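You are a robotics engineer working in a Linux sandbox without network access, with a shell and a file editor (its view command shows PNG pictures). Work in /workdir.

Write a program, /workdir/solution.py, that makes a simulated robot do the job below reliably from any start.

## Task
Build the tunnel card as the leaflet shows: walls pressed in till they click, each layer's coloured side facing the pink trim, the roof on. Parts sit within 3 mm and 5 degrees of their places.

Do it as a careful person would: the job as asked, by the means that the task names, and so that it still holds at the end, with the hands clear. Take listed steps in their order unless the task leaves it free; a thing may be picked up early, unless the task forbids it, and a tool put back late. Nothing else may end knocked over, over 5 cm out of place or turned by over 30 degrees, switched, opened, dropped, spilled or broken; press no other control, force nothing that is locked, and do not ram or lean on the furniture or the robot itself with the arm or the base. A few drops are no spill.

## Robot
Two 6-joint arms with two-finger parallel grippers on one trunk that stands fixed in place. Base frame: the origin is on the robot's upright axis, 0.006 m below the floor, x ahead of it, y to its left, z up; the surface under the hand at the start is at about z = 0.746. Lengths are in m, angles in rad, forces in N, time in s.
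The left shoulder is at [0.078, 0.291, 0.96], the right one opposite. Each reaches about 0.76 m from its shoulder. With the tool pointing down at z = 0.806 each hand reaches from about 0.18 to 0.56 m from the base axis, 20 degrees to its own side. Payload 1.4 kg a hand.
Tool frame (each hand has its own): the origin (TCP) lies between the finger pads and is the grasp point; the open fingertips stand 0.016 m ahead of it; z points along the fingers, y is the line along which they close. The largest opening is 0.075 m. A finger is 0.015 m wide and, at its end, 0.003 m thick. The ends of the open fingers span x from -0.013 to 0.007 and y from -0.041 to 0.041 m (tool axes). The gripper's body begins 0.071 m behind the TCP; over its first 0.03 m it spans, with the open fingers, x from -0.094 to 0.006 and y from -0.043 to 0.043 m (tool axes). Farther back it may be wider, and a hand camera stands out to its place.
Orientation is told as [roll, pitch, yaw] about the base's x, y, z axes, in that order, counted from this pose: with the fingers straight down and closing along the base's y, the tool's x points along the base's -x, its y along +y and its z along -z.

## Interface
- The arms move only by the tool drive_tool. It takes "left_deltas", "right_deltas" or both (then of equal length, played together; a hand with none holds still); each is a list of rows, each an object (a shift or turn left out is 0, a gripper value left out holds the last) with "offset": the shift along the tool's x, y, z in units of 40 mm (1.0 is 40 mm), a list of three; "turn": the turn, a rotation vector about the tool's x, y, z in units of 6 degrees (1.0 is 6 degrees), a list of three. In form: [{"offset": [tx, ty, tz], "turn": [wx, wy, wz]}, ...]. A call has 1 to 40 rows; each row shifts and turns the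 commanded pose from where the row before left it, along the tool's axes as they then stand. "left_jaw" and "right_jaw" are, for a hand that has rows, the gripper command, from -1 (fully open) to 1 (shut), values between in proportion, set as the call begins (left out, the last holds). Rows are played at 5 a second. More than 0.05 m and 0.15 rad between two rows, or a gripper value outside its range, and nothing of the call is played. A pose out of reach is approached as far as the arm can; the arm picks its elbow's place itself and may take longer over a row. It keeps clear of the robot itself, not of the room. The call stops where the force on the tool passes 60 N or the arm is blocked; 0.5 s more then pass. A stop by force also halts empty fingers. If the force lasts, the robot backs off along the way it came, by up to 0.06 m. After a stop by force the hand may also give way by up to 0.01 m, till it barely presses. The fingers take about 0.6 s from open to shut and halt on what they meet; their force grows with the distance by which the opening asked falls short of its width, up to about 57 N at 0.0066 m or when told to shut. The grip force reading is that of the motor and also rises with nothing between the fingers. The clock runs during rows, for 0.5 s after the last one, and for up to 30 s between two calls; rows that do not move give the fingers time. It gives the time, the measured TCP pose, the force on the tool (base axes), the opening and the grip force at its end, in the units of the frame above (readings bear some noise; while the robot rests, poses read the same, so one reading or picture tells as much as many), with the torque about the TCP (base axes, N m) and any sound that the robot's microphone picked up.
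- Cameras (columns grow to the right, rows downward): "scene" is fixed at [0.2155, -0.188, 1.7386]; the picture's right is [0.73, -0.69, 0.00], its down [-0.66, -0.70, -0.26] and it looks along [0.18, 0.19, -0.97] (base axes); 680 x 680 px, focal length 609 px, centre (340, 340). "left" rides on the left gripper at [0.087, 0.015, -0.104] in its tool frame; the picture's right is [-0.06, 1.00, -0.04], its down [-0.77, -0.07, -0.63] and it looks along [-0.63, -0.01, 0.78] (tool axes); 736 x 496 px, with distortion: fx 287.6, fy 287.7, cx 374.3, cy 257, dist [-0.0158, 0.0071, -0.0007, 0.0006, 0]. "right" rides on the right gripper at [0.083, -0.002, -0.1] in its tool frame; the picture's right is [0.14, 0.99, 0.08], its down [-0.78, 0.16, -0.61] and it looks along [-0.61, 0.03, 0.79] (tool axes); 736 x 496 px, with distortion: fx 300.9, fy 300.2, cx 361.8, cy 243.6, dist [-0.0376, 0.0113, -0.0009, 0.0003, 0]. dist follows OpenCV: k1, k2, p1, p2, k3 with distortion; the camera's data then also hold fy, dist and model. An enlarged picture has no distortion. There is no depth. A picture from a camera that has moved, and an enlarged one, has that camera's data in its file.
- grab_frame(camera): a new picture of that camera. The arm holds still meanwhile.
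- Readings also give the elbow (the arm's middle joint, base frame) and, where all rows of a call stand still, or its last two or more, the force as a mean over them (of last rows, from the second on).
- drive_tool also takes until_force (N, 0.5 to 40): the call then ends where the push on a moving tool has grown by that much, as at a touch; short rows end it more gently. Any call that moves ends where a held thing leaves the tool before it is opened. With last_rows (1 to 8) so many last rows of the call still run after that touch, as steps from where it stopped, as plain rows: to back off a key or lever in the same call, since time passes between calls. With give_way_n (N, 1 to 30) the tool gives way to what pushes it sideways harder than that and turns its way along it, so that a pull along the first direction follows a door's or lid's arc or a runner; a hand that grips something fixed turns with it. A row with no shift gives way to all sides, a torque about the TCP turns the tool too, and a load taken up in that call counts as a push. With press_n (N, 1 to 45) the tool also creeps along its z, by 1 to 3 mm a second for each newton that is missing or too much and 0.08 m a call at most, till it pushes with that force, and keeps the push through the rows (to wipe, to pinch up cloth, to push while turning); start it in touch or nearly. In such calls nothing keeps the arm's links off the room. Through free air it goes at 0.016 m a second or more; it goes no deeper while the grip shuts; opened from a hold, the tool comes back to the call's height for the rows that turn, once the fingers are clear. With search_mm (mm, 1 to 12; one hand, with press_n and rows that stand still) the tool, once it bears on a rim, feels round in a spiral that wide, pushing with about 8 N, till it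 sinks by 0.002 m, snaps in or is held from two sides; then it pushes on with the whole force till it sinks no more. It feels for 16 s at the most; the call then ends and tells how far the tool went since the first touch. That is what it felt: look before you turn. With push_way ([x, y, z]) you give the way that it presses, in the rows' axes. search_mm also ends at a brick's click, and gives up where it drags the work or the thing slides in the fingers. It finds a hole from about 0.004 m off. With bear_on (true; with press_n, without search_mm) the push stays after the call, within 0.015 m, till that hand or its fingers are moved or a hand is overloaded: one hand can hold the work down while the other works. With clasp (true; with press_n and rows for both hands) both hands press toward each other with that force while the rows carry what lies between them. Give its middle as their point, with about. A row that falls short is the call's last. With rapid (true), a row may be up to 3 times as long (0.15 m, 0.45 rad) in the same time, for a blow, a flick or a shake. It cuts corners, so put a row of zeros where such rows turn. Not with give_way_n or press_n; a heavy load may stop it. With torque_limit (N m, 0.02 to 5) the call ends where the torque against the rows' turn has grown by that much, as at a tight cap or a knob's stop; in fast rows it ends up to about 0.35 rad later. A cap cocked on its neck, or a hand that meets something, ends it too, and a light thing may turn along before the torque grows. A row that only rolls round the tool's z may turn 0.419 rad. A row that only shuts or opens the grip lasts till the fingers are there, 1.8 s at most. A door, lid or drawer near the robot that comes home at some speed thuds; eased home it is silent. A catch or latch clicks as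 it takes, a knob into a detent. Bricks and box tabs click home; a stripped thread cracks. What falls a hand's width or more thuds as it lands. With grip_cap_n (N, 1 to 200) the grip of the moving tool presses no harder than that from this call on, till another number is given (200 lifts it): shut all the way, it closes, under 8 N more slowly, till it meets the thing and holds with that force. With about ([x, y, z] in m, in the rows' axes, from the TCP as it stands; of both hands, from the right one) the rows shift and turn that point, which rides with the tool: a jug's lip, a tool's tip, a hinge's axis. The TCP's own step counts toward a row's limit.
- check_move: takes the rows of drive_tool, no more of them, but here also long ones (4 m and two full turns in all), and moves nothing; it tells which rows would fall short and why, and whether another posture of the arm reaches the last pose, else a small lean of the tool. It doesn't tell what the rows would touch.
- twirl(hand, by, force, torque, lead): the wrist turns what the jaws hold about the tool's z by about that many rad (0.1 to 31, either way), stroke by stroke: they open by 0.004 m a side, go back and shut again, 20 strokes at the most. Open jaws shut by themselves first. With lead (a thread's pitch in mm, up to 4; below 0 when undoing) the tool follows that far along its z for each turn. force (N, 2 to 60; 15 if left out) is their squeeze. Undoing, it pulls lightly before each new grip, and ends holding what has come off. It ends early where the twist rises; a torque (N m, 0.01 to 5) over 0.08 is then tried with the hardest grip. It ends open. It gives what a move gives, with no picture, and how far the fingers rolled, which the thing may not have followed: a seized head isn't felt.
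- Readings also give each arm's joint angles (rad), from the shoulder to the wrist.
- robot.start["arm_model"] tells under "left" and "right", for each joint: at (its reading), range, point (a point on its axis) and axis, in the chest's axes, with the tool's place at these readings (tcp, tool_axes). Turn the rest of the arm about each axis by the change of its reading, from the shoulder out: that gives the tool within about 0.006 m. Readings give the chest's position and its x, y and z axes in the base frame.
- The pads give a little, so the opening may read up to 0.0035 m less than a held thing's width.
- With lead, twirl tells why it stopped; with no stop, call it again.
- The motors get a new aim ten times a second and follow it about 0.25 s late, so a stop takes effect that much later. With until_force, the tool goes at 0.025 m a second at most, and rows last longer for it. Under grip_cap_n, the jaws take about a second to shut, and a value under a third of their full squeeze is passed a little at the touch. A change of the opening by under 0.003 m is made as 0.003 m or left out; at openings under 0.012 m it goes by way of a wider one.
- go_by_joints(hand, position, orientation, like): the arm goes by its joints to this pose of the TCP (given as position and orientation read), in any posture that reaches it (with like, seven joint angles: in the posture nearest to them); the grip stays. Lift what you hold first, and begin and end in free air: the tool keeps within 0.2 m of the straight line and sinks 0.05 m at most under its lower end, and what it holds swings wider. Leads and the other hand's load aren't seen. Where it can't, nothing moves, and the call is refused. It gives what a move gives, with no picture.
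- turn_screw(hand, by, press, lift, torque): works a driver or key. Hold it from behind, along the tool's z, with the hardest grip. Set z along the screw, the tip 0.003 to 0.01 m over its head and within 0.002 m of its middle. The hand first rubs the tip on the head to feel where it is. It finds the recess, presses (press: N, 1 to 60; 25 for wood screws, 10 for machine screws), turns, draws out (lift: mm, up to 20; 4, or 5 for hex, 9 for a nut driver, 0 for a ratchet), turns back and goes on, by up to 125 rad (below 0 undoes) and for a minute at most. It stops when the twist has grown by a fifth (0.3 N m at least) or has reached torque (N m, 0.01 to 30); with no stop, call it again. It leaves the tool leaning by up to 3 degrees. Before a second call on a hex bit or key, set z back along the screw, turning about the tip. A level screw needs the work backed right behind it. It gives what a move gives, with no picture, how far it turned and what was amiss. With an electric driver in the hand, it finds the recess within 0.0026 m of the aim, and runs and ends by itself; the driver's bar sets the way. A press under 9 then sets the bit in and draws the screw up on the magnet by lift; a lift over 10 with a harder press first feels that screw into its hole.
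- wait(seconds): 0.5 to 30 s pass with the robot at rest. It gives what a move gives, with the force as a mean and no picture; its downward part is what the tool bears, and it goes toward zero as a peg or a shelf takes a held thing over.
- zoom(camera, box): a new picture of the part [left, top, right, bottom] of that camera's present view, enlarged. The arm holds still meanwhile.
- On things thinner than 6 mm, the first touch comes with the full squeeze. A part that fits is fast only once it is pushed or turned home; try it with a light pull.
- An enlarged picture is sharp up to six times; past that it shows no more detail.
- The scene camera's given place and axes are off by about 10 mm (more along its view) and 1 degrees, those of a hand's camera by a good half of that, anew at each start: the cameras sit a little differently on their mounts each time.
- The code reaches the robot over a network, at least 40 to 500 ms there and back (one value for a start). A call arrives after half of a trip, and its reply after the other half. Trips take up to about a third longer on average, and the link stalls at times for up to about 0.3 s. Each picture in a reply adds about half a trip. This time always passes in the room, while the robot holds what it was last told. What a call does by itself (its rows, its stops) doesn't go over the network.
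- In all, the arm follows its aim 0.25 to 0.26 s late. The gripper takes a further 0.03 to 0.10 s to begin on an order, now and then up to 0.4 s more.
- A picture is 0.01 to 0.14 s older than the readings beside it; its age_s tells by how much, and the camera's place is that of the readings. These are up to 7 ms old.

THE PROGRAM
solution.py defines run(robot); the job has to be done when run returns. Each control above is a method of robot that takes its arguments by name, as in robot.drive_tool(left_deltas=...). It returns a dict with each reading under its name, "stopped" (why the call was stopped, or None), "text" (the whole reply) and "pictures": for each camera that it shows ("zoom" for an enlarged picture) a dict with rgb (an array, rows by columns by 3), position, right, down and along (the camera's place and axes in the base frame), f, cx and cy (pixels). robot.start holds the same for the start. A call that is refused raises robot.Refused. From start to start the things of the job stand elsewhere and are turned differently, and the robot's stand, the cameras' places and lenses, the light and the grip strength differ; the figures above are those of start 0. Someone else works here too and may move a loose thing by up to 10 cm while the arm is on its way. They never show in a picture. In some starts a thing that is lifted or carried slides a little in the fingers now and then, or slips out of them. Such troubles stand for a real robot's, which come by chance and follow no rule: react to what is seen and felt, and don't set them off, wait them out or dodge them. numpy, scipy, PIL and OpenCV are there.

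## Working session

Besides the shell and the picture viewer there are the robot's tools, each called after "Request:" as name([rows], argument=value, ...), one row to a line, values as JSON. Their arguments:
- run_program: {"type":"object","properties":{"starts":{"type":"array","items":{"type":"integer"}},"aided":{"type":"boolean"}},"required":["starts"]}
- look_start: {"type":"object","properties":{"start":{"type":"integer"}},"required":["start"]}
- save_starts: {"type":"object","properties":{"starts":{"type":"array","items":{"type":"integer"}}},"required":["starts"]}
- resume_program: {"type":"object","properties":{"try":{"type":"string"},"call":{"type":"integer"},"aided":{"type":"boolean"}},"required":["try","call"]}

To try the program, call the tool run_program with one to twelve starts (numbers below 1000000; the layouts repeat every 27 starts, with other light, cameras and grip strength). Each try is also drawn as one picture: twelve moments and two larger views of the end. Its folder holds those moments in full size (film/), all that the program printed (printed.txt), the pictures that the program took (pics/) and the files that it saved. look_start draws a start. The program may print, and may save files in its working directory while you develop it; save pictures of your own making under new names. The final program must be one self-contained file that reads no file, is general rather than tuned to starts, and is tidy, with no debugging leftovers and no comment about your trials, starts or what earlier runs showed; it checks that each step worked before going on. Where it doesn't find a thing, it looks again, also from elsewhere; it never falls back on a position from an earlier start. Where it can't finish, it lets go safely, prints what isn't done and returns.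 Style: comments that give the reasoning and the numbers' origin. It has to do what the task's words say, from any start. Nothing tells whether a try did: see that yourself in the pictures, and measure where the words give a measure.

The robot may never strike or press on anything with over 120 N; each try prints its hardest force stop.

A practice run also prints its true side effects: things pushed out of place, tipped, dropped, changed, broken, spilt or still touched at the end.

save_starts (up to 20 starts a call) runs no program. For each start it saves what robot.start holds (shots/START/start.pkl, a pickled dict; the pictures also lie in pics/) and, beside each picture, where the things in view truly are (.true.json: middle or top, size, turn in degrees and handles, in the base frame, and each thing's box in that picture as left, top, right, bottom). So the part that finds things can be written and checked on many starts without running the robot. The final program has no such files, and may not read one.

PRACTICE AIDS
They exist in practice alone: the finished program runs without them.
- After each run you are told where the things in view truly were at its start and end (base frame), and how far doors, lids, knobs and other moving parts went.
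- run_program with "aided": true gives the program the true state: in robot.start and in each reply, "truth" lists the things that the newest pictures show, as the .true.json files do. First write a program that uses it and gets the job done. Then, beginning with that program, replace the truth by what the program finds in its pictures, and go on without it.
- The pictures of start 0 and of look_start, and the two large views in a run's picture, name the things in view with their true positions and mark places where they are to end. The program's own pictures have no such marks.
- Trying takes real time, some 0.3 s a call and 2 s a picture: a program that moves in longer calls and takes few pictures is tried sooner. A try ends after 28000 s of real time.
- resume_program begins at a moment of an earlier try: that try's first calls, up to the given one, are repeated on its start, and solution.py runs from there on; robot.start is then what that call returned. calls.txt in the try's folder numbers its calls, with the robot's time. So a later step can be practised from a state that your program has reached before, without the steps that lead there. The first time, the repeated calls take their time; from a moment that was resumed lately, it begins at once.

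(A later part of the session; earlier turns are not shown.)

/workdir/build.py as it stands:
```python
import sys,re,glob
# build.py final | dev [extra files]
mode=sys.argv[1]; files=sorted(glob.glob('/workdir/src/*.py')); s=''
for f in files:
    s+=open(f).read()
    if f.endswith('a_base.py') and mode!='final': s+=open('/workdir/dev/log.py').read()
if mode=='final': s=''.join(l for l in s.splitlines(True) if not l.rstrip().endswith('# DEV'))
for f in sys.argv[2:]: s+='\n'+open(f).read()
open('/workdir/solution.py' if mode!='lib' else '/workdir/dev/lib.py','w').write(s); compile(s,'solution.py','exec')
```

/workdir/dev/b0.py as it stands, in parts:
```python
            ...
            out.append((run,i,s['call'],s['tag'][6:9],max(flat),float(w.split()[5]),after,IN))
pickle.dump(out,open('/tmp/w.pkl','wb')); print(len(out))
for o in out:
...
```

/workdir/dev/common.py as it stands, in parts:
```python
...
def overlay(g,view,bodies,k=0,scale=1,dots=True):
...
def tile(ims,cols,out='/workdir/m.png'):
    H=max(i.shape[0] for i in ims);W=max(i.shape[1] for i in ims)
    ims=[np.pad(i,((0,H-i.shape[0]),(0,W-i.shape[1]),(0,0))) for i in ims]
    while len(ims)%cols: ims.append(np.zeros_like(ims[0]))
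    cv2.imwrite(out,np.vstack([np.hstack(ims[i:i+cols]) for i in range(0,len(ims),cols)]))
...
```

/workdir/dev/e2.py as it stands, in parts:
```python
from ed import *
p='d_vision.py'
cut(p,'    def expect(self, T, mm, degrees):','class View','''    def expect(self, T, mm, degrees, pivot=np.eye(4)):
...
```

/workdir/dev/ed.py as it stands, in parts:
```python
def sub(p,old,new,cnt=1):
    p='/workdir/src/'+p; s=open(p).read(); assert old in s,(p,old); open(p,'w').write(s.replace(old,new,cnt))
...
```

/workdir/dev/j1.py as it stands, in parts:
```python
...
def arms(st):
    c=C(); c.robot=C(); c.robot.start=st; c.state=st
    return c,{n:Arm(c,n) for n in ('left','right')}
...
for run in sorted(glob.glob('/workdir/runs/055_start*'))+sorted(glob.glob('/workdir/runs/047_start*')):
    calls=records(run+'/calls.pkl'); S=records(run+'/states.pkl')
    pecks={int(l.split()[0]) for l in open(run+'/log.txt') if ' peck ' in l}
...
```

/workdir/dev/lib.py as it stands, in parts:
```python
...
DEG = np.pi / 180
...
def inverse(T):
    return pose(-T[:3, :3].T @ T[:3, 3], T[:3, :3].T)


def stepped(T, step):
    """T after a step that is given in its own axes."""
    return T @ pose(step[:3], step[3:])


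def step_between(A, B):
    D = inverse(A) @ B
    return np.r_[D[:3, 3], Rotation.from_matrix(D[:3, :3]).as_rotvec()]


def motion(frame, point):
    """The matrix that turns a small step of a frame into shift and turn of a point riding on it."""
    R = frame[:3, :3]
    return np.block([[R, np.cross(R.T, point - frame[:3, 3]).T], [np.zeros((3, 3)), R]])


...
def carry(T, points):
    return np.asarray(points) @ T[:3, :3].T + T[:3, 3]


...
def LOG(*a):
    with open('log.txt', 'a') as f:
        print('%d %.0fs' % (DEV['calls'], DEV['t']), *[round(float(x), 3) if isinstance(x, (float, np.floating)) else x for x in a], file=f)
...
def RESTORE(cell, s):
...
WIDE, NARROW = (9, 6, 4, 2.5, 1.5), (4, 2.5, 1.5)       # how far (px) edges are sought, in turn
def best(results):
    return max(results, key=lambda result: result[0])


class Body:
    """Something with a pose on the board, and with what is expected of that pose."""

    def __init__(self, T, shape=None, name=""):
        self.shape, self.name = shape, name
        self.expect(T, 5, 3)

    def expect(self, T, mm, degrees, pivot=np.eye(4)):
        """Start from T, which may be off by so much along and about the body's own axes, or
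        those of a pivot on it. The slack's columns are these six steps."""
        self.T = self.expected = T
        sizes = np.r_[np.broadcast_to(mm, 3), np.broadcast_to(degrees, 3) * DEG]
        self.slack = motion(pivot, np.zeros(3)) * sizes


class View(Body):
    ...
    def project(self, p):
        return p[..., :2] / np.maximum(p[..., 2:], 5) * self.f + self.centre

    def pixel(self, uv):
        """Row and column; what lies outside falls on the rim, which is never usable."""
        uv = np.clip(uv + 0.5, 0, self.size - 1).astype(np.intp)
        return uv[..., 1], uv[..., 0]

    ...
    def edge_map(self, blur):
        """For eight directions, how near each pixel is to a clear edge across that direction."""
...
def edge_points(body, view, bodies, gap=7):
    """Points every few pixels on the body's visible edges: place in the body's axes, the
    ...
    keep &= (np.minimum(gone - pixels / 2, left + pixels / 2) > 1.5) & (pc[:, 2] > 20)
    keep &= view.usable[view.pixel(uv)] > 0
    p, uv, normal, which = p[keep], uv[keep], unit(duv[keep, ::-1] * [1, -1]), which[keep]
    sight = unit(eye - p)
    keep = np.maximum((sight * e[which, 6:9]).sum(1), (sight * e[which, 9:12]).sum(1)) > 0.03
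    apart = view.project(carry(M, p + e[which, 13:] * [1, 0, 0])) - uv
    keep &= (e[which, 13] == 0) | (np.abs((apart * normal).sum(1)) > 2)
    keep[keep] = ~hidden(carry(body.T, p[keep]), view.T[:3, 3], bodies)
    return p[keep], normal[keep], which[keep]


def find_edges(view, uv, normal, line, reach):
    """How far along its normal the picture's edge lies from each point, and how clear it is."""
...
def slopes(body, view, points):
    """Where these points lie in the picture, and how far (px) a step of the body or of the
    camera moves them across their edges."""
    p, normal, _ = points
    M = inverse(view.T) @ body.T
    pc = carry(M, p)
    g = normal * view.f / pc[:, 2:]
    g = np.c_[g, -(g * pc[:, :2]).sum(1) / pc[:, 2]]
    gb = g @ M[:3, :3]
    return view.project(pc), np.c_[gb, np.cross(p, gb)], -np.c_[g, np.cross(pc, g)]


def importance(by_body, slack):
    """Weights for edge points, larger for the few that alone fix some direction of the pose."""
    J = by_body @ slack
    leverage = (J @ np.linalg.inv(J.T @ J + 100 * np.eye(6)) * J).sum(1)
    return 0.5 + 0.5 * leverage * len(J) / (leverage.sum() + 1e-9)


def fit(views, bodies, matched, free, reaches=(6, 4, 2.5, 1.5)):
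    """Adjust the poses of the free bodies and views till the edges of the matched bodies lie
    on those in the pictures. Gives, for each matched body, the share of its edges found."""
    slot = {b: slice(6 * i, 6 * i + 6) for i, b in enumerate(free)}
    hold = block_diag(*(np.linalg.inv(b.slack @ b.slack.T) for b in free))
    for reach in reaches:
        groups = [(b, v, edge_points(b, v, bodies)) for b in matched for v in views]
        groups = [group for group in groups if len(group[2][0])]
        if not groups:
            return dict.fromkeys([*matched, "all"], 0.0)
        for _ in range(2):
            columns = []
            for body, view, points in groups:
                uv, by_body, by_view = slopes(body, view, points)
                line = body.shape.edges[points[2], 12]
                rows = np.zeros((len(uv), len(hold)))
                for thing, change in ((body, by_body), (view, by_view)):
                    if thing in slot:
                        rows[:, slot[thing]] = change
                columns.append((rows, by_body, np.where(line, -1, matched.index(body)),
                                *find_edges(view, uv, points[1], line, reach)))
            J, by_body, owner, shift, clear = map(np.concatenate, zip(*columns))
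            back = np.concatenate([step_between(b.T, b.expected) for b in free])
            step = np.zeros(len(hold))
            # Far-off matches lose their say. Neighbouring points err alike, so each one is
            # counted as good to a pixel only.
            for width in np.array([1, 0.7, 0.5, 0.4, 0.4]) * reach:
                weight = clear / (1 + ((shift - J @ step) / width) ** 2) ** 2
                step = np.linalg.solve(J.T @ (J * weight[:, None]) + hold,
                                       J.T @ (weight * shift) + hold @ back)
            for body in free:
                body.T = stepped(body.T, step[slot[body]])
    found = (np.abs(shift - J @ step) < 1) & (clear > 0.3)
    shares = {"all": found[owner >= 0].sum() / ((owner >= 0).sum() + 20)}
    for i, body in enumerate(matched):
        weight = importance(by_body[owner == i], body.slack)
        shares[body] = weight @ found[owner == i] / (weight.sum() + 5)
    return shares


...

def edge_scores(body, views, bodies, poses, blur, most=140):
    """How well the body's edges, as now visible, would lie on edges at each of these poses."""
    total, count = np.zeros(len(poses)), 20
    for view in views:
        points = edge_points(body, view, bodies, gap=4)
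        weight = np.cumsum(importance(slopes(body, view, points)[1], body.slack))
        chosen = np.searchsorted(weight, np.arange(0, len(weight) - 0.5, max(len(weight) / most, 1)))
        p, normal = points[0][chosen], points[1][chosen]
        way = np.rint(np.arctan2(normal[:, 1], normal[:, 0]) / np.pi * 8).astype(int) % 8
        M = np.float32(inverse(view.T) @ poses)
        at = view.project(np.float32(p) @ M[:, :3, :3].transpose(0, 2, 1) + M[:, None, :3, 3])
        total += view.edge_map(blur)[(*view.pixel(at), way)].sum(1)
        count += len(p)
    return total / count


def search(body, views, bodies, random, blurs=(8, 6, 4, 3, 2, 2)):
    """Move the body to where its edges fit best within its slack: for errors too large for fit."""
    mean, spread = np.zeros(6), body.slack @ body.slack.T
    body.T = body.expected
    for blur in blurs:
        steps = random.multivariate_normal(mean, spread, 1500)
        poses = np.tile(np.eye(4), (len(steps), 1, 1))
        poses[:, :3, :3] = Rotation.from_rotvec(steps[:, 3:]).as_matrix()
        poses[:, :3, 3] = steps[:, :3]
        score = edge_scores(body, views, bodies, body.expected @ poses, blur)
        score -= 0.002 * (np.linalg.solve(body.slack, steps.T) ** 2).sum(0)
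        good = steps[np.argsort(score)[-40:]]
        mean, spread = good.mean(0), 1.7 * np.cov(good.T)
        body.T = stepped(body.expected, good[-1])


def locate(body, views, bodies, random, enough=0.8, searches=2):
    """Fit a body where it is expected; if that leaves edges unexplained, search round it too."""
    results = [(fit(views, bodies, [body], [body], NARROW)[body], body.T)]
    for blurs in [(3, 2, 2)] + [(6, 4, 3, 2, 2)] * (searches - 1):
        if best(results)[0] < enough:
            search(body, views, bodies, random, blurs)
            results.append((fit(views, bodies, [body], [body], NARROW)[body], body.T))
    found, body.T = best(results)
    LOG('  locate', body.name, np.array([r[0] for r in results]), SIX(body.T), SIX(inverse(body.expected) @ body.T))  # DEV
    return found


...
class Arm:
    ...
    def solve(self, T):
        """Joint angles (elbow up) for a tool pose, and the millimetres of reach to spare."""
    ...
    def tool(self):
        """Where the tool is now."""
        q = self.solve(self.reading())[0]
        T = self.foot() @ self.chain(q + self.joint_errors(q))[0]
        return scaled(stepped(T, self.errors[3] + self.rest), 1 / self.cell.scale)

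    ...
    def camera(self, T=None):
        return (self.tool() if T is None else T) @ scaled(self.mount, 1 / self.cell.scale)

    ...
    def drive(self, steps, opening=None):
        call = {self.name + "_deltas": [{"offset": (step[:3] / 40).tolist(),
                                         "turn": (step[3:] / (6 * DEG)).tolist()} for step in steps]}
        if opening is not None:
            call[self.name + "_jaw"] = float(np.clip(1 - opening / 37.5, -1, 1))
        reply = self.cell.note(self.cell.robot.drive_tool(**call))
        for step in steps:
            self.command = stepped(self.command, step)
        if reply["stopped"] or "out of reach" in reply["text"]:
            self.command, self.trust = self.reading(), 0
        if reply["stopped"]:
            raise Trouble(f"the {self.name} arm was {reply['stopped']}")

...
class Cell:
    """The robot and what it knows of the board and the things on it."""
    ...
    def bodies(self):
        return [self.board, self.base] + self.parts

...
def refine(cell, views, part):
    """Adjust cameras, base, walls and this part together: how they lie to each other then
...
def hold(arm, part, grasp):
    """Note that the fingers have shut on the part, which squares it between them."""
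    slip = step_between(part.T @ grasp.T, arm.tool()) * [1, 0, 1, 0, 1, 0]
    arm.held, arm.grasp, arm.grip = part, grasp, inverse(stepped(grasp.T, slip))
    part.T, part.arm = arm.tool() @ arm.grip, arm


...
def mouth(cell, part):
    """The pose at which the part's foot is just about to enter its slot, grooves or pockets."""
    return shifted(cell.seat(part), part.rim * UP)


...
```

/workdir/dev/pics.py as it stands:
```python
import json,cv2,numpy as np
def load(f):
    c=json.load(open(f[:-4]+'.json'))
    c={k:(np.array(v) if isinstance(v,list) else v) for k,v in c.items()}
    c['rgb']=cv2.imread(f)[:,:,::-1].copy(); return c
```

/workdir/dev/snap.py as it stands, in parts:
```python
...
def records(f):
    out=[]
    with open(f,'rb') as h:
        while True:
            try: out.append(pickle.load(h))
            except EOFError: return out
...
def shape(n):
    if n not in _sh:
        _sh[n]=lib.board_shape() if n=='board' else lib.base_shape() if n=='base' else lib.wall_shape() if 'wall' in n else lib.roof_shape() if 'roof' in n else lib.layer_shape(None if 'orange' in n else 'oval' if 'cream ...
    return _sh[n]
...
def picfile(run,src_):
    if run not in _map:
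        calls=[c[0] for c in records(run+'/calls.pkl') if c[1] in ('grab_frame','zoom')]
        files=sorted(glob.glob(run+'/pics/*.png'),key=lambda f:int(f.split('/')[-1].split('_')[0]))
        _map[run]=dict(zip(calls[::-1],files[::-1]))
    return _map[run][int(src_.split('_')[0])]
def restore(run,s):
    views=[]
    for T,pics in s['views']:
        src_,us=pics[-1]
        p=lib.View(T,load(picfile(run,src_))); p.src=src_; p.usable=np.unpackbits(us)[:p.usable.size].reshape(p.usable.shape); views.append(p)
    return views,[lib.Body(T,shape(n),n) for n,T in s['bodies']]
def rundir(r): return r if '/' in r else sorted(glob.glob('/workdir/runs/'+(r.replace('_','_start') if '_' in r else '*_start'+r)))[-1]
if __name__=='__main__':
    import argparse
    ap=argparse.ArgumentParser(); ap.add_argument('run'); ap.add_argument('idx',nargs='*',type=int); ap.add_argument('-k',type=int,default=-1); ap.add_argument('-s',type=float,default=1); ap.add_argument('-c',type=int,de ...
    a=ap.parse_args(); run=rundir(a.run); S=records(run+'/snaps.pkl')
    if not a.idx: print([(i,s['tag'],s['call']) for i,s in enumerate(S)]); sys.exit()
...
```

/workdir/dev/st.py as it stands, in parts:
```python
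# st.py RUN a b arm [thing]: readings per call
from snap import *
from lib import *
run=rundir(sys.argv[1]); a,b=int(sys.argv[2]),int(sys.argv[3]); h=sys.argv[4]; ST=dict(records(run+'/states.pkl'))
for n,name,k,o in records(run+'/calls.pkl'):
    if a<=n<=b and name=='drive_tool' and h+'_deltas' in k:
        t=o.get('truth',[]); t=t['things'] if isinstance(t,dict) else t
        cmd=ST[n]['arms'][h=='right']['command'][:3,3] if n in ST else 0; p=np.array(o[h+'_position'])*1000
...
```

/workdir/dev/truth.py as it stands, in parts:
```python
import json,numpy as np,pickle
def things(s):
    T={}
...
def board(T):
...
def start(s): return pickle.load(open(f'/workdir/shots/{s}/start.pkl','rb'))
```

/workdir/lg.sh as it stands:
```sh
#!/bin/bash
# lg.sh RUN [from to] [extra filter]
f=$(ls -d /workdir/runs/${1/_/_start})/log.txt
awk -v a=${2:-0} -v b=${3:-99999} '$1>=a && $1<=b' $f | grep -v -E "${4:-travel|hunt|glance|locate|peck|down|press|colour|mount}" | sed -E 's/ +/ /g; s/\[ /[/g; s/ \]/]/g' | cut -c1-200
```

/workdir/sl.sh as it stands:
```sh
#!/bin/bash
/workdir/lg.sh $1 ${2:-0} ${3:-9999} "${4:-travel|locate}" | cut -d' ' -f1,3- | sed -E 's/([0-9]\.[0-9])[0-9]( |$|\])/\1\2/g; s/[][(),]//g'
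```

```bash
cd /workdir/dev && cat > bh.py <<'E'
from snap import *
from lib import *
import truth
lib.LOG=lambda *a:None; lib.SNAP=lambda *a:None
W=pickle.load(open('/tmp/w.pkl','rb')); st0=truth.start(0); _c={}
class R: start=st0
def case(o):
    run,i,call=o[:3]
    if run not in _c: _c.clear(); _c[run]=(records(run+'/snaps.pkl'),dict(records(run+'/states.pkl')),records(run+'/calls.pkl'))
    S,ST,C=_c[run]; cell=Cell(R); RESTORE(cell,ST[call]); cell.state=[c[3] for c in C if c[0]<call and c[1]=='drive_tool'][-1]
    arm=next(a for a in cell.arms if a.held); views,_=restore(run,S[i]); seen=arm.held.T
    arm.held.T=arm.tool()@ST[call-1]['arms'][cell.arms.index(arm)]['grip']; hold(arm,arm.held,arm.grasp)
    return cell,arm,views,seen
def name(o): return '%s %d %s %.2f %.2f %s%s'%(o[0][14:].replace('start',''),o[2],o[3],o[4],o[5],'p' if o[6] else '-','I' if o[7] else '-')
E
cat > b1.py <<'E'
from bh import *
BENDS={(0,0):.4,(1,0):1,(0,1):2.5,(2,0):2,(1,1):2,(0,2):2,(3,0):1,(2,1):1.5,(1,2):1.5,(0,3):1}
def bends(p,pinch):
    _,u,v=(p-pinch).T/70; o=0*u
    return np.transpose([(o,o+3,o),(o,o,o+3),(o,-2*v,2*u)]+[(s*u**i*v**j,o,o) for (i,j),s in BENDS.items()])
def find_bend(cell,arm,views,tries=6):
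    layer=arm.held; flat=layer.T=arm.tool()@arm.grip; pinch=inverse(arm.grip)[:3,3]
    G=[]
    for view in views:
        pts=edge_points(layer,view,cell.bodies(),gap=6); uv,by,_=slopes(layer,view,pts)
        G.append((view,uv,pts[1],np.einsum('ni,nij->nj',by[:,:3],bends(pts[0],pinch)),pts[0]))
    J=np.vstack([g[3] for g in G]); n=J.shape[1]
    lev=(J@np.linalg.inv(J.T@J+100*np.eye(n))*J).sum(1); imp=.5+.5*lev*len(J)/lev.sum()
    res=[]
    for t in range(tries):
        mean,spread=np.zeros(n),np.eye(n)
        for blur in (8,6,6,4,4,3,3,2,2,2)[t%3*2:]:
            c=cell.random.multivariate_normal(mean,spread,800)
            sc=np.hstack([view.edge_map(blur)[(*view.pixel(np.float32(uv)+np.float32(nr)*np.float32(c@Jg.T)[...,None]),np.rint(np.arctan2(nr[:,1],nr[:,0])/np.pi*8).astype(int)%8)] for view,uv,nr,Jg,_ in G])@imp/len(imp)-.002*(c**2).sum(1)
            good=c[np.argsort(sc)[-50:]]; mean,spread=good.mean(0),1.4*np.cov(good.T)
        c=good[-1]
        for reach in (6,4,4,2.5,2.5,1.5,1.5):
            shift,clear=np.hstack([find_edges(view,uv+nr*(Jg@c)[:,None],nr,np.zeros(len(uv)),reach) for view,uv,nr,Jg,_ in G if len(uv)])
            step=0*c
            for width in np.array([1,.7,.5,.4,.4])*reach:
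                w=clear/(1+((shift-J@step)/width)**2)**2; step=np.linalg.solve(J.T@(J*w[:,None])+np.eye(n),J.T@(w*shift)-c)
            c=c+step
        ok=(abs(shift-J@step)<1)&(clear>.3)
        res.append((imp@ok/(imp.sum()+5)-.002*c@c,c,ok))
        if best(res)[0]>.85: break
    return res,G,flat,pinch
def tips(flat,pinch,c,cell,layer,z=0):
    p=np.array([(0,60.5,z),(0,-60.5,z)]); return carry(inverse(mouth(cell,layer))@flat,p+bends(p,pinch)@c)-p
if __name__=='__main__':
  sel=[o for o in W if eval(sys.argv[1])]; ims=[]
  np.set_printoptions(precision=1)
  for o in sel:
    cell,arm,views,seen=case(o); t=time.time(); res,G,flat,pinch=find_bend(cell,arm,views); f,c,ok=best(res)
    p=np.array([(0,60.5,0),(0,-60.5,0)]); old=carry(inverse(mouth(cell,arm.held))@seen,p)-p; new=tips(flat,pinch,c,cell,arm.held); fl=tips(flat,pinch,0*c,cell,arm.held)
    print(name(o),'%.1fs'%(time.time()-t),' '.join('%.0f'%(r[0]*100) for r in res),'c%.0f'%(c@c),'bend',(new-fl)[:,0],'at',new[:,0],new[:,1:].mean(0),'old',old[:,0],old[:,1:].mean(0))
    if len(sys.argv)>2:
        k=0
        for view,uv,nr,Jg,_ in G:
            im=overlay(g,view,[],0,736/view.size[0])
            for q in uv+nr*(Jg@c)[:,None]: cv2.circle(im,tuple(np.int32(q*736/view.size[0]*16)),16,(0,255,0) if ok[k] else (0,0,255),-1,cv2.LINE_AA,4); k+=1
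            ims.append(im)
  if ims: tile(ims,2)
E
OMP_NUM_THREADS=1 python3 b1.py "o[4]<.6 or (o[6] and not o[7])"
```

```text
055_101 212 pin 0.35 0.28 p- 0.8s 37 39 38 38 35 38 c13 bend [3.6 1.9] at [5.  2.8] [-1.  -3.1] old [ 2.1 -0. ] [0.6 1.6]
055_103 313 pin 0.43 0.34 p- 0.8s 42 41 43 45 45 45 c8 bend [6.3 5.1] at [5.  3.2] [-0.4 -1.8] old [-0.3 -1.7] [ 0.2 -0.1]
055_89 300 cre 0.51 0.49 -- 0.6s 62 84 84 62 85 84 c6 bend [-4.2 -1.1] at [-3.4 -0.8] [-1.9 30.8] old [ 9.4 -1.8] [-3.4 30.9]
055_89 302 cre 0.39 0.73 -- 0.7s 78 78 78 78 78 78 c11 bend [-4.  -0.8] at [-3.2 -0.5] [-1.4 30.9] old [-3.1 -0.4] [-1.9 30.5]
055_89 305 cre 0.40 0.77 -- 0.7s 80 80 80 80 80 80 c10 bend [-4.2 -1.2] at [-2.6 -1.2] [-0.2  7.4] old [-2.3 -1. ] [-0.1  7. ]
055_89 321 cre 0.40 0.53 p- 0.7s 55 85 85 55 85 85 c11 bend [-4.9 -0.9] at [-0.5  0.5] [ 0.8 -7.1] old [18.9  0.2] [ 1.3 -5.1]
055_89 325 cre 0.41 0.47 -- 0.7s 83 83 83 83 83 83 c10 bend [-4.5 -1.3] at [-3.1  0.1] [2.8 5.1] old [11.6 -1.7] [1.  6.5]
055_89 331 cre 0.51 0.59 -- 0.6s 54 85 85 85 85 85 c8 bend [-4.5 -1.8] at [-4.7 -2.7] [ 0.2 25.4] old [10.2 -4.3] [-1.4 27.2]
055_89 334 cre 0.43 0.44 -- 0.5s 87 c11 bend [-4.3 -1.2] at [-15.1   0.8] [2.  3.1] old [-11.1  -1.1] [0.8 4.9]
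055_89 340 cre 0.49 0.55 -- 0.6s 58 84 84 57 85 84 c8 bend [-4.2 -1.8] at [-4.6 -2.5] [-0.  28.7] old [-0.3 -2.2] [ 0.4 29.7]
055_89 342 cre 0.48 0.81 -- 0.7s 74 74 74 74 74 74 c9 bend [-4.3 -2.5] at [-5.6 -3.4] [-1.  29.1] old [-5.4 -2.6] [-0.5 29.5]
055_89 345 cre 0.56 0.55 -- 0.7s 77 77 77 77 77 77 c13 bend [-4.3 -3.7] at [-1.2 -2. ] [3.1 7. ] old [6.6 0.3] [3.3 7.1]
055_89 351 cre 0.51 0.49 -- 0.6s 59 59 80 58 59 80 c6 bend [-4.3 -2.2] at [-1.7  0.3] [ 4.6 23.6] old [ 3.2 -1.5] [ 2.9 25. ]
055_89 353 cre 0.45 0.48 -- 0.7s 80 80 80 80 80 80 c12 bend [-4.1 -1.8] at [-1.5  0.6] [ 5.1 23.4] old [12.8 -0.6] [ 3.5 25.8]
055_89 359 cre 0.50 0.56 -- 0.6s 59 83 83 58 83 83 c8 bend [-4.2 -1.1] at [-5.  -2.6] [ 5.  24.5] old [10.  -5.2] [ 2. 27.]
055_89 361 cre 0.45 0.52 -- 0.8s 74 74 74 74 74 74 c9 bend [-4.1 -2.1] at [-5.7 -3.7] [ 3.7 24.8] old [ 9.4 -5.5] [ 2.  27.7]
055_92 147 pur 0.38 0.32 p- 0.7s 31 30 29 29 29 29 c9 bend [-1.4  1.1] at [0.6 2.9] [ 3.7 -9.6] old [-0.3  0.3] [  2.  -10.6]
055_92 167 pur 0.40 0.33 p- 0.7s 34 30 36 30 32 32 c23 bend [2.5 9. ] at [1.5 6.5] [-3.  -1.6] old [1.6 9.7] [ 0.7 -7.3]
055_99 237 tea 0.40 0.83 -- 0.7s 53 49 49 53 52 44 c15 bend [-3.1 -3.7] at [0.9 1.4] [ 1.7 -1.8] old [0.2 0.3] [ 0.9 -1.4]
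055_99 290 pin 0.43 0.40 p- 0.8s 41 41 41 41 41 41 c7 bend [ 0.5 -0.9] at [2.9 1.5] [ 0.9 -6.4] old [2.9 1.7] [ 0.3 -6.2]
047_68 262 tea 0.53 0.70 -- 0.7s 53 53 53 53 53 53 c12 bend [-1.6 -2.3] at [2.2 1.1] [-1.  -2.2] old [-1.4  0. ] [-0.2 -1.5]
047_68 324 pin 0.34 0.30 p- 0.7s 32 34 35 32 34 34 c10 bend [6.6 1.3] at [9.1 2.9] [ 0.9 -2.4] old [-4.4  7. ] [ 0.1 -7.6]
047_68 344 pin 0.42 0.33 p- 0.7s 42 45 41 44 44 44 c10 bend [2.2 1.3] at [4.5 2.3] [-2.  -2.7] old [5.4 2.2] [-3.7 -2. ]
039_22 286 pin 0.43 0.83 -- 0.7s 63 63 63 62 62 68 c14 bend [-1.5 -3.8] at [ 2.2 -0.4] [-1.  -1.6] old [ 2.  -0.4] [-1.  -1.5]Traceback (most recent call last):
  File "/workdir/dev/b1.py", line 38, in <module>
    cell,arm,views,seen=case(o); t=time.time(); res,G,flat,pinch=find_bend(cell,arm,views); f,c,ok=best(res)
                        ~~~~^^^
  File "/workdir/dev/bh.py", line 11, in case
    arm=next(a for a in cell.arms if a.held); views,_=restore(run,S[i]); seen=arm.held.T
StopIteration
```

```bash
cd /workdir && ./sl.sh 055_99 232 246 "travel|locate" | cut -c1-120; cd dev; python3 st.py 055_99 229 240 left teal; python3 st.py 047_68 254 262 right teal;  python3 st.py 047_68 254 262 left teal; cd ..; ./sl.sh 047_68 255 264 "travel|locate" | cut -c1-120; python3 - <<'E'
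import glob,re,numpy as np
Z=[]
for d in glob.glob('/workdir/runs/055_start*')+glob.glob('/workdir/runs/047_start*'):
    L=[l for l in open(d+'/log.txt') if ' watch ' in l or ' peck ' in l]
    for a,b in zip(L,L[1:]):
        if ' watch ' in a and ' peck ' in b and int(b.split()[0])==int(a.split()[0])+1: Z.append([float(x) for x in re.search(r'\[([^\]]*)\]',a).group(1).split()])
Z=np.array(Z); print(len(Z),np.percentile(Z[:,:3],[0,2,10,50,90,98,100],axis=0).round(1).T)
E
```

```text
232 peck -3.8 0.0 0.4 -1.8 0.1 0.0 0.1 0.1 -0.6 1.5
233 peck -5.4 2.0 -0.5 -2.5 -0.1 -0.4 0.2 5.2 -0.8 4.5
234 peck -7.0 2.6 -0.8 -3.0 -0.1 -0.4 0.1 1.1 -1.5 5.1
237 watch teal layer 0.833 0.2 0.9 -1.4 -0.7 -0.4 0.0 slid -4.3 1.7 0.9 -0.5 0. -0.4 base -0.0 -0.6 -0.2
241 watch teal layer 0.926 0.2 2.9 4.9 0.1 0.2 0.4 slid -0.2 2.0 -0.0 0.0 0.0 0.1 base -0.0 -0.5 -0.3
242 peck 3.8 -2.1 1.0 3.8 0.2 0.2 0.1 3.7 -0.1 1.4
243 peck 2.2 -1.4 1.9 2.1 0.1 0.2 0.0 6.5 -1.3 1.4
244 peck 4.7 1.0 -0.6 4.7 -0.1 -0.1 -0.0 -6.7 2.8 -2.1
245 peck 2.4 -0.4 -0.2 2.3 -0.0 -0. -0.1 3.8 -0.3 1.5
246 peck 0.8 -0.8 1.1 -0.3 0.0 0.1 -0.1 5.4 -2.1 1.5
229 2 [501.  63. 942.] lag [1. 1. 2.] F [-4.  2. -2.] op2.2 (array([500.,  72., 898.]), 0)
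230 2 [501.  64. 941.] lag [ 2. -0.  2.] F [-1.  1.  0.] op2.2 (array([499.,  73., 897.]), 0)
231 2 [501.  65. 941.] lag [ 1. -1.  1.] F [-3.  1.  0.] op2.2 (array([499.,  73., 897.]), 0)
232 2 [501.  64. 940.] lag [ 1. -0. -0.] F [ 0. -1.  2.] op2.2 (array([500.,  72., 896.]), 0)
233 2 [503.  64. 940.] lag [-0.  0. -1.] F [ 5. -1.  4.] op2.2 (array([501.,  72., 895.]), 3)
234 2 [503.  63. 939.] lag [-1.  1. -2.] F [ 1. -2.  5.] op2.2 (array([502.,  72., 895.]), 4)
235 2 [503.  63. 940.] lag [-2.  1.  0.] F [-4.  2. -1.] op2.2 (array([501.,  72., 895.]), 3)
238 3 [502.  64. 946.] lag [-1.  0.  1.] F [-4.  1. -1.] op2.2 (array([501.,  72., 902.]), 0)
239 2 [500.  64. 946.] lag [-1. -1.  2.] F [ 4. -1.  1.] op2.2 (array([499.,  73., 902.]), 0)
254 2 [513. -68. 930.] lag [ 0.  0. -1.] F [-8. -1. -2.] op2.4 (array([511., -74., 889.]), 1)
255 2 [513. -67. 929.] lag [-0. -1. -0.] F [-1.  0.  0.] op2.4 (array([511., -74., 888.]), 1)
256 2 [511. -69. 927.] lag [ 1. -1.  2.] F [6. 1. 1.] op2.4 (array([508., -75., 886.]), 1)
257 2 [512. -69. 927.] lag [-0. -0.  1.] F [7. 2. 2.] op2.4 (array([509., -75., 885.]), 0)
258 2 [513. -69. 926.] lag [-1. -0.  0.] F [11.  2.  2.] op2.4 (array([508., -75., 885.]), 1)
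259 2 [514. -69. 925.] lag [-2. -1. -0.] F [8. 1. 4.] op2.4 (array([510., -75., 884.]), 5)
260 2 [514. -68. 925.] lag [-2. -1.  1.] F [-1. -1.  0.] op2.4 (array([510., -75., 884.]), 3)
255 peck 2.1 1.6 1.7 2.1 0.1 -0.4 0.1 -0.9 0.4 0.1
256 peck 2.1 -1.8 -0.1 0.4 -0.2 0.6 0.1 5.5 1.2 1.2
257 peck 0.5 0.6 -0.7 -0.0 -0.1 0.2 0. 7.2 2.0 1.8
258 peck -1.1 1.8 -0.5 -1.3 -0.0 -0.0 -0.0 10.6 1.5 1.8
259 peck -2.7 2.4 0.1 -2.3 0.2 -0.2 0.0 7.6 1.0 3.5
262 watch teal layer 0.705 -0.6 -0.1 -1.5 0.9 -0.4 0.6 slid -4.3 -1.0 0.7 0.7 0. 0.8 base 0.4 0.2 -0.7
223 [[-4.1 -2.9 -2.3 -0.9  0.7  3.1 19.1]
 [-3.4 -2.3 -1.6 -0.1  1.5  2.9  4.5]
 [-0.4  2.   3.7  6.6  9.3 10.7 11.2]]
```

```bash
cd /workdir/dev && python3 - <<'E'
import pickle
W=pickle.load(open('/tmp/w.pkl','rb'))
import re
s=open('bh.py').read().replace("RESTORE(cell,ST[call]); cell.state","s=ST[call]\n    for a,b in zip(s['arms'],ST[call-1]['arms']): a['held']=b['held']\n    RESTORE(cell,s); cell.state"); open('bh.py','w').write(s)
E
cat > b2.py <<'E'
from b1 import *
out=[]
for o in W[int(sys.argv[1])*285:][:285]:
    cell,arm,views,seen=case(o); res,G,flat,pinch=find_bend(cell,arm,views,3); f,c,ok=best(res)
    p=np.array([(0,60.5,0),(0,-60.5,0)]); old=carry(inverse(mouth(cell,arm.held))@seen,p)-p; new=tips(flat,pinch,c,cell,arm.held); fl=tips(flat,pinch,0*c,cell,arm.held)
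    near=int(carry(inverse(flat), arm.camera()[:3, 3])[1] < 0); k=[near,1-near]
    out.append((o,f,c,old[k],new[k],fl[k],'zoom' in views[0].src))
pickle.dump(out,open('/tmp/b2_%s.pkl'%sys.argv[1],'wb'))
E
(OMP_NUM_THREADS=1 python3 b2.py 0 & sleep 2; OMP_NUM_THREADS=1 python3 b2.py 1; wait); cat > b3.py <<'E'
from common import *
D=pickle.load(open('/tmp/b2_0.pkl','rb'))+pickle.load(open('/tmp/b2_1.pkl','rb'))
P=lambda x:np.percentile(x,[0,2,10,50,90,98,100],axis=0).T
for t,sel in (('glance',lambda d:not d[6]),('zoom before',lambda d:d[6] and not d[0][6]),('in',lambda d:d[0][7])):
    E=[d for d in D if sel(d)]; print(t,len(E),'bend share',P([d[1] for d in E]),'flat',P([d[0][4] for d in E]))
    print('  new-flat x',*P([(d[4]-d[5])[:,0] for d in E])); print('  new-old x',*P([(d[4]-d[3])[:,0] for d in E]))
    if t=='in':
        for k,n in ((3,'old'),(4,'new'),(5,'flat')): print(n,*P([d[k][:,0] for d in E]))
E
python3 b3.py
```

```text
glance 173 bend share [0.53 0.56 0.69 0.85 0.91 0.93 0.97] flat [0.49 0.51 0.75 0.84 0.91 0.93 0.94]
  new-flat x [-4.48 -4.21 -0.53  0.24  2.79 10.95 16.77] [-12.2   -4.97  -1.21   0.04   0.92   2.4    5.59]
  new-old x [-15.01  -4.63  -0.22   0.06   2.41  10.68  16.73] [-8.43 -2.26 -0.56 -0.04  0.63  2.25  5.18]
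zoom before 239 bend share [0.45 0.72 0.82 0.91 0.95 0.97 0.98] flat [0.39 0.43 0.75 0.9  0.95 0.97 0.98]
  new-flat x [-4.73 -4.27 -2.05 -0.01  0.71  2.98  5.75] [-7.13 -6.72 -1.69 -0.08  0.56  2.14  8.4 ]
  new-old x [-15.05  -2.18  -0.17   0.02   0.16   1.08  10.96] [-3.9  -2.24 -0.27 -0.03  0.17  1.38 12.68]
in 164 bend share [0.47 0.78 0.86 0.92 0.95 0.96 0.97] flat [0.44 0.68 0.84 0.91 0.95 0.96 0.97]
  new-flat x [-4.73 -2.9  -1.06  0.18  1.08  2.53  7.18] [-7.1  -2.61 -1.1   0.03  0.94  2.15  3.19]
  new-old x [-4.71 -0.93 -0.19  0.04  0.17  0.45  9.36] [-3.9  -0.53 -0.21 -0.03  0.18  0.65  0.97]
old [-1.03 -0.79 -0.59 -0.04  0.6   0.94  2.13] [-1.56 -0.96 -0.58 -0.01  0.59  0.79  1.16]
new [-5.11 -0.82 -0.52 -0.04  0.56  0.79  9.48] [-3.31 -1.02 -0.54 -0.01  0.5   0.78  1.16]
flat [-4.42 -2.11 -1.38 -0.12  1.51  2.69  4.91] [-3.41 -2.32 -1.32 -0.1   1.61  3.07  3.8 ]
```

```bash
cd /workdir/dev && cat >> b3.py <<'E'
np.set_printoptions(precision=1)
for d in D:
    o=d[0]
    if abs((d[4]-d[3])[:,0]).max()>1.2 and 'start89' not in o[0] and d[1]>.5: print(o[0][14:].replace('start',''),o[2],o[3],'z' if d[6] else 'g','I' if o[7] else '','flat',o[4],'old %.2f new %.2f'%(o[5],d[1]),'c%.0f'%(d[2]@d[2]),(d[3]-d[5])[:,0],(d[4]-d[5])[:,0])
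E
python3 b3.py | tail -n +13
```

```text
055_101 250 cre g  flat 0.9 old 0.90 new 0.89 c1 [0.7 0.2] [ 0.6 -1.1]
055_102 183 tea g  flat 0.9 old 0.90 new 0.61 c16 [-0.1 -0.9] [14.1 -1.3]
055_103 295 pin g  flat 0.86 old 0.79 new 0.74 c6 [0.9 1.1] [1.  5.6]
055_103 351 cre g  flat 0.64 old 0.55 new 0.77 c3 [-0.4 -0.6] [-3.8 -1.4]
055_105 402 cre g  flat 0.92 old 0.93 new 0.65 c8 [0.2 0. ] [ 5.7 -2.4]
055_84 194 tea g  flat 0.74 old 0.64 new 0.59 c3 [0.2 0. ] [4.4 0.6]
055_84 224 pin g  flat 0.81 old 0.74 new 0.53 c16 [ 0.  -0.1] [16.8 -0.1]
055_90 196 tea g  flat 0.76 old 0.67 new 0.57 c4 [-0.5 -0.6] [ 7.1 -1. ]
055_90 237 pin g  flat 0.74 old 0.67 new 0.76 c1 [0.6 0.7] [-0.4 -1.8]
055_92 151 pur z  flat 0.81 old 0.74 new 0.90 c3 [-1.3 -1.9] [-1.3 -3.5]
055_92 258 tea g  flat 0.84 old 0.76 new 0.77 c3 [-0.8 -1.4] [-1.4 -6.5]
055_95 282 cre g  flat 0.9 old 0.88 new 0.68 c7 [-0.1 -0. ] [ 4.4 -2. ]
055_97 203 pur z I flat 0.72 old 0.72 new 0.77 c4 [3.8 2.2] [-0.2  1.7]
055_97 274 pin g  flat 0.74 old 0.76 new 0.82 c2 [2.1 2. ] [3.4 3.3]
055_99 324 cre g  flat 0.82 old 0.75 new 0.58 c11 [-0.1 -0. ] [10.6 -0.3]
047_54 169 pur z I flat 0.84 old 0.75 new 0.80 c3 [2.2 0.1] [ 0.6 -0.1]
047_62 176 tea g  flat 0.84 old 0.78 new 0.54 c7 [-0.6 -0.5] [ 9.8 -0.4]
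047_62 239 cre g  flat 0.83 old 0.75 new 0.83 c2 [ 0. -0.] [-0.3 -2.1]
047_65 179 tea g  flat 0.91 old 0.91 new 0.71 c20 [ 0.  -0.2] [12.3 -0.4]
047_65 254 cre g  flat 0.83 old 0.90 new 0.66 c15 [0.6 0.8] [11.3  0.1]
047_66 255 cre g  flat 0.87 old 0.79 new 0.67 c4 [-0.4 -0.3] [ 3.9 -0.4]
047_68 246 tea g  flat 0.82 old 0.74 new 0.55 c6 [ 0.2 -0. ] [ 9.1 -0.4]
047_68 262 tea z  flat 0.53 old 0.70 new 0.53 c12 [-3.4 -5.2] [-2.3 -1.6]
047_68 310 pin g  flat 0.78 old 0.70 new 0.81 c1 [0.2 0.3] [2.1 1.1]
047_70 98 ora g  flat 0.84 old 0.77 new 0.83 c1 [0.5 0.5] [-0.2  2.1]
047_70 264 pin g  flat 0.74 old 0.66 new 0.74 c2 [0.4 0.9] [3.  2.6]
047_76 113 ora g  flat 0.72 old 0.70 new 0.65 c2 [ 0.4 -0. ] [ 2.  -0.5]
047_76 155 ora z I flat 0.91 old 0.91 new 0.86 c4 [1.4 0.4] [-3.4 -1.6]
047_76 177 pur g  flat 0.76 old 0.68 new 0.72 c1 [-0.2  0.2] [-0.2 -1.2]
047_80 196 tea g  flat 0.86 old 0.78 new 0.67 c4 [-0. -0.] [ 5.9 -0.2]
039_22 220 tea g  flat 0.84 old 0.76 new 0.83 c1 [-0.  -0.2] [0.4 1.1]
039_23 197 tea g  flat 0.86 old 0.78 new 0.61 c10 [-0.3 -0.5] [8.1 1.1]
039_24 159 pur g  flat 0.52 old 0.49 new 0.63 c11 [-5.1 -3.8] [ -2.4 -12.2]
039_24 170 pur z  flat 0.64 old 0.64 new 0.82 c10 [-10.3  -4.4] [-2.7 -6.7]
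039_24 186 pur z  flat 0.66 old 0.70 new 0.83 c10 [-8.7 -5.5] [-3.1 -6.7]
039_24 201 pur z  flat 0.64 old 0.55 new 0.79 c11 [-2.3 -5.2] [-2.9 -6.8]
039_24 207 pur g  flat 0.72 old 0.65 new 0.78 c6 [-2.1 -4. ] [-3.  -5.7]
039_24 210 pur z  flat 0.66 old 0.85 new 0.82 c10 [-2.6 -4.6] [-2.9 -7.1]
039_24 226 pur z  flat 0.6 old 0.53 new 0.80 c7 [-3.1 -4.3] [-3.2 -6.5]
039_24 232 pur g  flat 0.75 old 0.70 new 0.63 c5 [-2.3 -4. ] [ 3.5 -5.4]
039_24 235 pur z  flat 0.62 old 0.67 new 0.81 c10 [-2.5 -3.5] [-3.1 -7.1]
039_24 252 pur z I flat 0.63 old 0.71 new 0.82 c10 [-2.2 -3.2] [-3.3 -7.1]
039_25 195 tea g  flat 0.79 old 0.72 new 0.54 c4 [-0.7 -0.4] [8.6 2. ]
039_37 176 tea g  flat 0.83 old 0.74 new 0.82 c1 [-0.1 -0.3] [0.2 1.8]
039_43 123 ora g  flat 0.8 old 0.73 new 0.74 c1 [0.4 0.3] [1.1 5.5]
```

```bash
cd /workdir/dev && cat ed.py && cat > e.py <<'E'
from ed import *
f='d_vision'
sub(f,'''    def expect(self, T, mm, degrees, pivot=np.eye(4)):
        """Start from T, which may be off by so much along and about the body's own axes, or
        those of a pivot on it. The slack's columns are these six steps."""
        self.T = self.expected = T
        sizes = np.r_[np.broadcast_to(mm, 3), np.broadcast_to(degrees, 3) * DEG]
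        self.slack = motion(pivot, np.zeros(3)) * sizes
''','''    def expect(self, T, mm, degrees, pivot=np.eye(4), bends=rigid):
        """Start from T, which may be off by so much along and about the body's own axes, or
        those of a pivot on it. The slack's columns are these six steps and the likely bends."""
        self.T = self.expected = T
        self.bends, self.bend = bends, np.zeros(len(bends(0, 0)))
        sizes = np.r_[np.broadcast_to(mm, 3), np.broadcast_to(degrees, 3) * DEG]
        self.slack = block_diag(motion(pivot, np.zeros(3)) * sizes, np.eye(len(self.bend)))

    def bending(self, points):
        return np.reshape(self.bends(*points.T[1:]), (len(self.bend), len(points))).T

    def bent(self, points):
        return points + np.outer(self.bending(points) @ self.bend, (1, 0, 0))
''')
sub(f,'''class Body:''','''def rigid(y, z):
    """Lists, for each way in which a body bends, how far (mm) it takes a point along x."""
    return []


class Body:''')
sub(f,"    return p[keep], normal[keep], which[keep]","    return body.bent(p[keep]), normal[keep], which[keep]")
sub(f,"    return view.project(pc), np.c_[gb, np.cross(p, gb)], -np.c_[g, np.cross(pc, g)]",
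"""    return (view.project(pc), np.c_[gb, np.cross(p, gb), gb[:, :1] * body.bending(p)],
            -np.c_[g, np.cross(pc, g)])""")
sub(f,"100 * np.eye(6)","100 * np.eye(len(slack))")
sub(f,"    slot = {b: slice(6 * i, 6 * i + 6) for i, b in enumerate(free)}\n","""    ends = np.cumsum([len(b.slack) for b in free])
    slot = {b: slice(end - len(b.slack), end) for b, end in zip(free, ends)}
""")
sub(f,"""                columns.append((rows, by_body, np.where(line, -1, matched.index(body)),
                                *find_edges(view, uv, points[1], line, reach)))
            J, by_body, owner, shift, clear = map(np.concatenate, zip(*columns))
            back = np.concatenate([step_between(b.T, b.expected) for b in free])
""","""                columns.append((rows, np.where(line, -1, matched.index(body)),
                                *find_edges(view, uv, points[1], line, reach)))
                own[body].append(by_body[line == 0])
            J, owner, shift, clear = map(np.concatenate, zip(*columns))
            back = np.concatenate([np.r_[step_between(b.T, b.expected), -b.bend] for b in free])
""")
sub(f,"            columns = []\n","            columns, own = [], {b: [b.slack[:0]] for b in matched}\n")
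sub(f,"                body.T = stepped(body.T, step[slot[body]])\n","""                body.T = stepped(body.T, step[slot[body]][:6])
                body.bend = body.bend + step[slot[body]][6:]
""")
sub(f,"importance(by_body[owner == i], body.slack)","importance(np.vstack(own[body]), body.slack)")
sub(f,"def edge_scores(body, views, bodies, poses, blur, most=140):","def edge_scores(body, views, bodies, poses, blur, bends=np.zeros((1, 0)), most=140):")
sub(f,"""        at = view.project(np.float32(p) @ M[:, :3, :3].transpose(0, 2, 1) + M[:, None, :3, 3])
        total += view.edge_map(blur)[(*view.pixel(at), way)].sum(1)
""","""        at = np.float32(p) @ M[:, :3, :3].transpose(0, 2, 1) + M[:, None, :3, 3]
        if bends.size:
            at += np.float32((bends - body.bend) @ body.bending(p).T)[..., None] * M[:, None, :3, 0]
        total += view.edge_map(blur)[(*view.pixel(view.project(at)), way)].sum(1)
""")
sub(f,"mean, spread = np.zeros(6), body.slack @ body.slack.T","mean, spread = np.zeros(len(body.slack)), body.slack @ body.slack.T")
sub(f,"""        poses[:, :3, :3] = Rotation.from_rotvec(steps[:, 3:]).as_matrix()
        poses[:, :3, 3] = steps[:, :3]
        score = edge_scores(body, views, bodies, body.expected @ poses, blur)
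""","""        poses[:, :3, :3] = Rotation.from_rotvec(steps[:, 3:6]).as_matrix()
        poses[:, :3, 3] = steps[:, :3]
        score = edge_scores(body, views, bodies, body.expected @ poses, blur, steps[:, 6:])
""")
sub(f,"        body.T = stepped(body.expected, good[-1])","        body.T, body.bend = stepped(body.expected, good[-1, :6]), good[-1, 6:]")
sub(f,"""    results = [(fit(views, bodies, [body], [body], NARROW)[body], body.T)]
    for blurs""","""    results = [(fit(views, bodies, [body], [body], NARROW)[body], body.T, body.bend)]
    for blurs""")
sub(f,"""            results.append((fit(views, bodies, [body], [body], NARROW)[body], body.T))
    found, body.T = best(results)
    LOG('  locate'""","""            results.append((fit(views, bodies, [body], [body], NARROW)[body], body.T, body.bend))
    found, body.T, body.bend = best(results)
    LOG('  locate'""")
E
python3 e.py && cat > b4.py <<'E'
from bh import *
def hanging(pinch):
    sizes = {(1,0):1,(0,1):2.5,(2,0):2,(1,1):2,(0,2):2,(3,0):1,(2,1):1.5,(1,2):1.5,(0,3):1}
    return lambda y, z: [s*((y-pinch[1])/70)**i*((z-pinch[2])/70)**j for (i,j),s in sizes.items()]
p=np.array([(0,60.5,0),(0,-60.5,0)])
def one(o):
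    cell,arm,views,seen=case(o); part=arm.held; flat=arm.tool()@arm.grip; t=time.time(); sc=[]
    lib.LOG=lambda *a:sc.append(a[2])
    part.expect(flat,(4,.5,4),(.5,2,.5),inverse(arm.grip),hanging(inverse(arm.grip)[:3,3]))
    f0=locate(part,views,cell.bodies(),cell.random,0.88,6); f=refine(cell,views,part)
    M=inverse(mouth(cell,part)); near=int(carry(inverse(flat), arm.camera()[:3, 3])[1] < 0); k=[near,1-near]
    return (o,f,part.bend,(carry(M@seen,p)-p)[k],(carry(M@part.T,part.bent(p))-p)[k],(carry(M@flat,p)-p)[k],'zoom' in views[0].src,sc[0],time.time()-t)
if __name__=='__main__': pickle.dump([one(o) for o in W[int(sys.argv[1])*285:][:285]],open('/tmp/b2_%s.pkl'%sys.argv[1],'wb'))
E
(OMP_NUM_THREADS=1 python3 b4.py 0 & sleep 2; OMP_NUM_THREADS=1 python3 b4.py 1; wait); sed -i "s/ and 'start89' not in o\[0\] and d\[1\]>.5/ or d[1]<.7/; s/(d\[4\]-d\[5\])\[:,0\])$/(d[4]-d[5])[:,0],(d[7]*100).astype(int))/" b3.py; python3 b3.py
```

```text
def sub(p,old,new,cnt=1):
    p='/workdir/src/'+p; s=open(p).read(); assert old in s,(p,old); open(p,'w').write(s.replace(old,new,cnt))
def cut(p,a,b,new):
    p='/workdir/src/'+p; s=open(p).read(); i=s.index(a); j=s.index(b,i+1) if b else len(s); open(p,'w').write(s[:i]+new+s[j:])
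glance 173 bend share [0.53 0.56 0.69 0.85 0.91 0.93 0.97] flat [0.49 0.51 0.75 0.84 0.91 0.93 0.94]
  new-flat x [-4.48 -4.21 -0.53  0.24  2.79 10.95 16.77] [-12.2   -4.97  -1.21   0.04   0.92   2.4    5.59]
  new-old x [-15.01  -4.63  -0.22   0.06   2.41  10.68  16.73] [-8.43 -2.26 -0.56 -0.04  0.63  2.25  5.18]
zoom before 239 bend share [0.45 0.72 0.82 0.91 0.95 0.97 0.98] flat [0.39 0.43 0.75 0.9  0.95 0.97 0.98]
  new-flat x [-4.73 -4.27 -2.05 -0.01  0.71  2.98  5.75] [-7.13 -6.72 -1.69 -0.08  0.56  2.14  8.4 ]
  new-old x [-15.05  -2.18  -0.17   0.02   0.16   1.08  10.96] [-3.9  -2.24 -0.27 -0.03  0.17  1.38 12.68]
in 164 bend share [0.47 0.78 0.86 0.92 0.95 0.96 0.97] flat [0.44 0.68 0.84 0.91 0.95 0.96 0.97]
  new-flat x [-4.73 -2.9  -1.06  0.18  1.08  2.53  7.18] [-7.1  -2.61 -1.1   0.03  0.94  2.15  3.19]
  new-old x [-4.71 -0.93 -0.19  0.04  0.17  0.45  9.36] [-3.9  -0.53 -0.21 -0.03  0.18  0.65  0.97]
old [-1.03 -0.79 -0.59 -0.04  0.6   0.94  2.13] [-1.56 -0.96 -0.58 -0.01  0.59  0.79  1.16]
new [-5.11 -0.82 -0.52 -0.04  0.56  0.79  9.48] [-3.31 -1.02 -0.54 -0.01  0.5   0.78  1.16]
flat [-4.42 -2.11 -1.38 -0.12  1.51  2.69  4.91] [-3.41 -2.32 -1.32 -0.1   1.61  3.07  3.8 ]Traceback (most recent call last):
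  File "/workdir/dev/e.py", line 3, in <module>
    sub(f,'''    def expect(self, T, mm, degrees, pivot=np.eye(4)):
    ~~~^^^^^^^^^^^^^^^^^^^^^^^^^^^^^^^^^^^^^^^^^^^^^^^^^^^^^^^^^^^^
            """Start from T, which may be off by so much along and about the body's own axes, or
            ^^^^^^^^^^^^^^^^^^^^^^^^^^^^^^^^^^^^^^^^^^^^^^^^^^^^^^^^^^^^^^^^^^^^^^^^^^^^^^^^^^^^
    ...<16 lines>...
            return points + np.outer(self.bending(points) @ self.bend, (1, 0, 0))
            ^^^^^^^^^^^^^^^^^^^^^^^^^^^^^^^^^^^^^^^^^^^^^^^^^^^^^^^^^^^^^^^^^^^^^
    ''')
    ^^^^
  File "/workdir/dev/ed.py", line 2, in sub
    p='/workdir/src/'+p; s=open(p).read(); assert old in s,(p,old); open(p,'w').write(s.replace(old,new,cnt))
                           ~~~~^^^
FileNotFoundError: [Errno 2] No such file or directory: '/workdir/src/d_vision'
python3.13: can't open file '/workdir/dev/b4.py': [Errno 2] No such file or directory
python3.13: can't open file '/workdir/dev/b4.py': [Errno 2] No such file or directory
Traceback (most recent call last):
  File "/workdir/dev/b3.py", line 12, in <module>
    if abs((d[4]-d[3])[:,0]).max()>1.2 or d[1]<.7: print(o[0][14:].replace('start',''),o[2],o[3],'z' if d[6] else 'g','I' if o[7] else '','flat',o[4],'old %.2f new %.2f'%(o[5],d[1]),'c%.0f'%(d[2]@d[2]),(d[3]-d[5])[:,0],(d[4]-d[5])[:,0],(d[7]*100).astype(int))
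                                                                                                                                                                                                                                             ~^^^
IndexError: tuple index out of range
```

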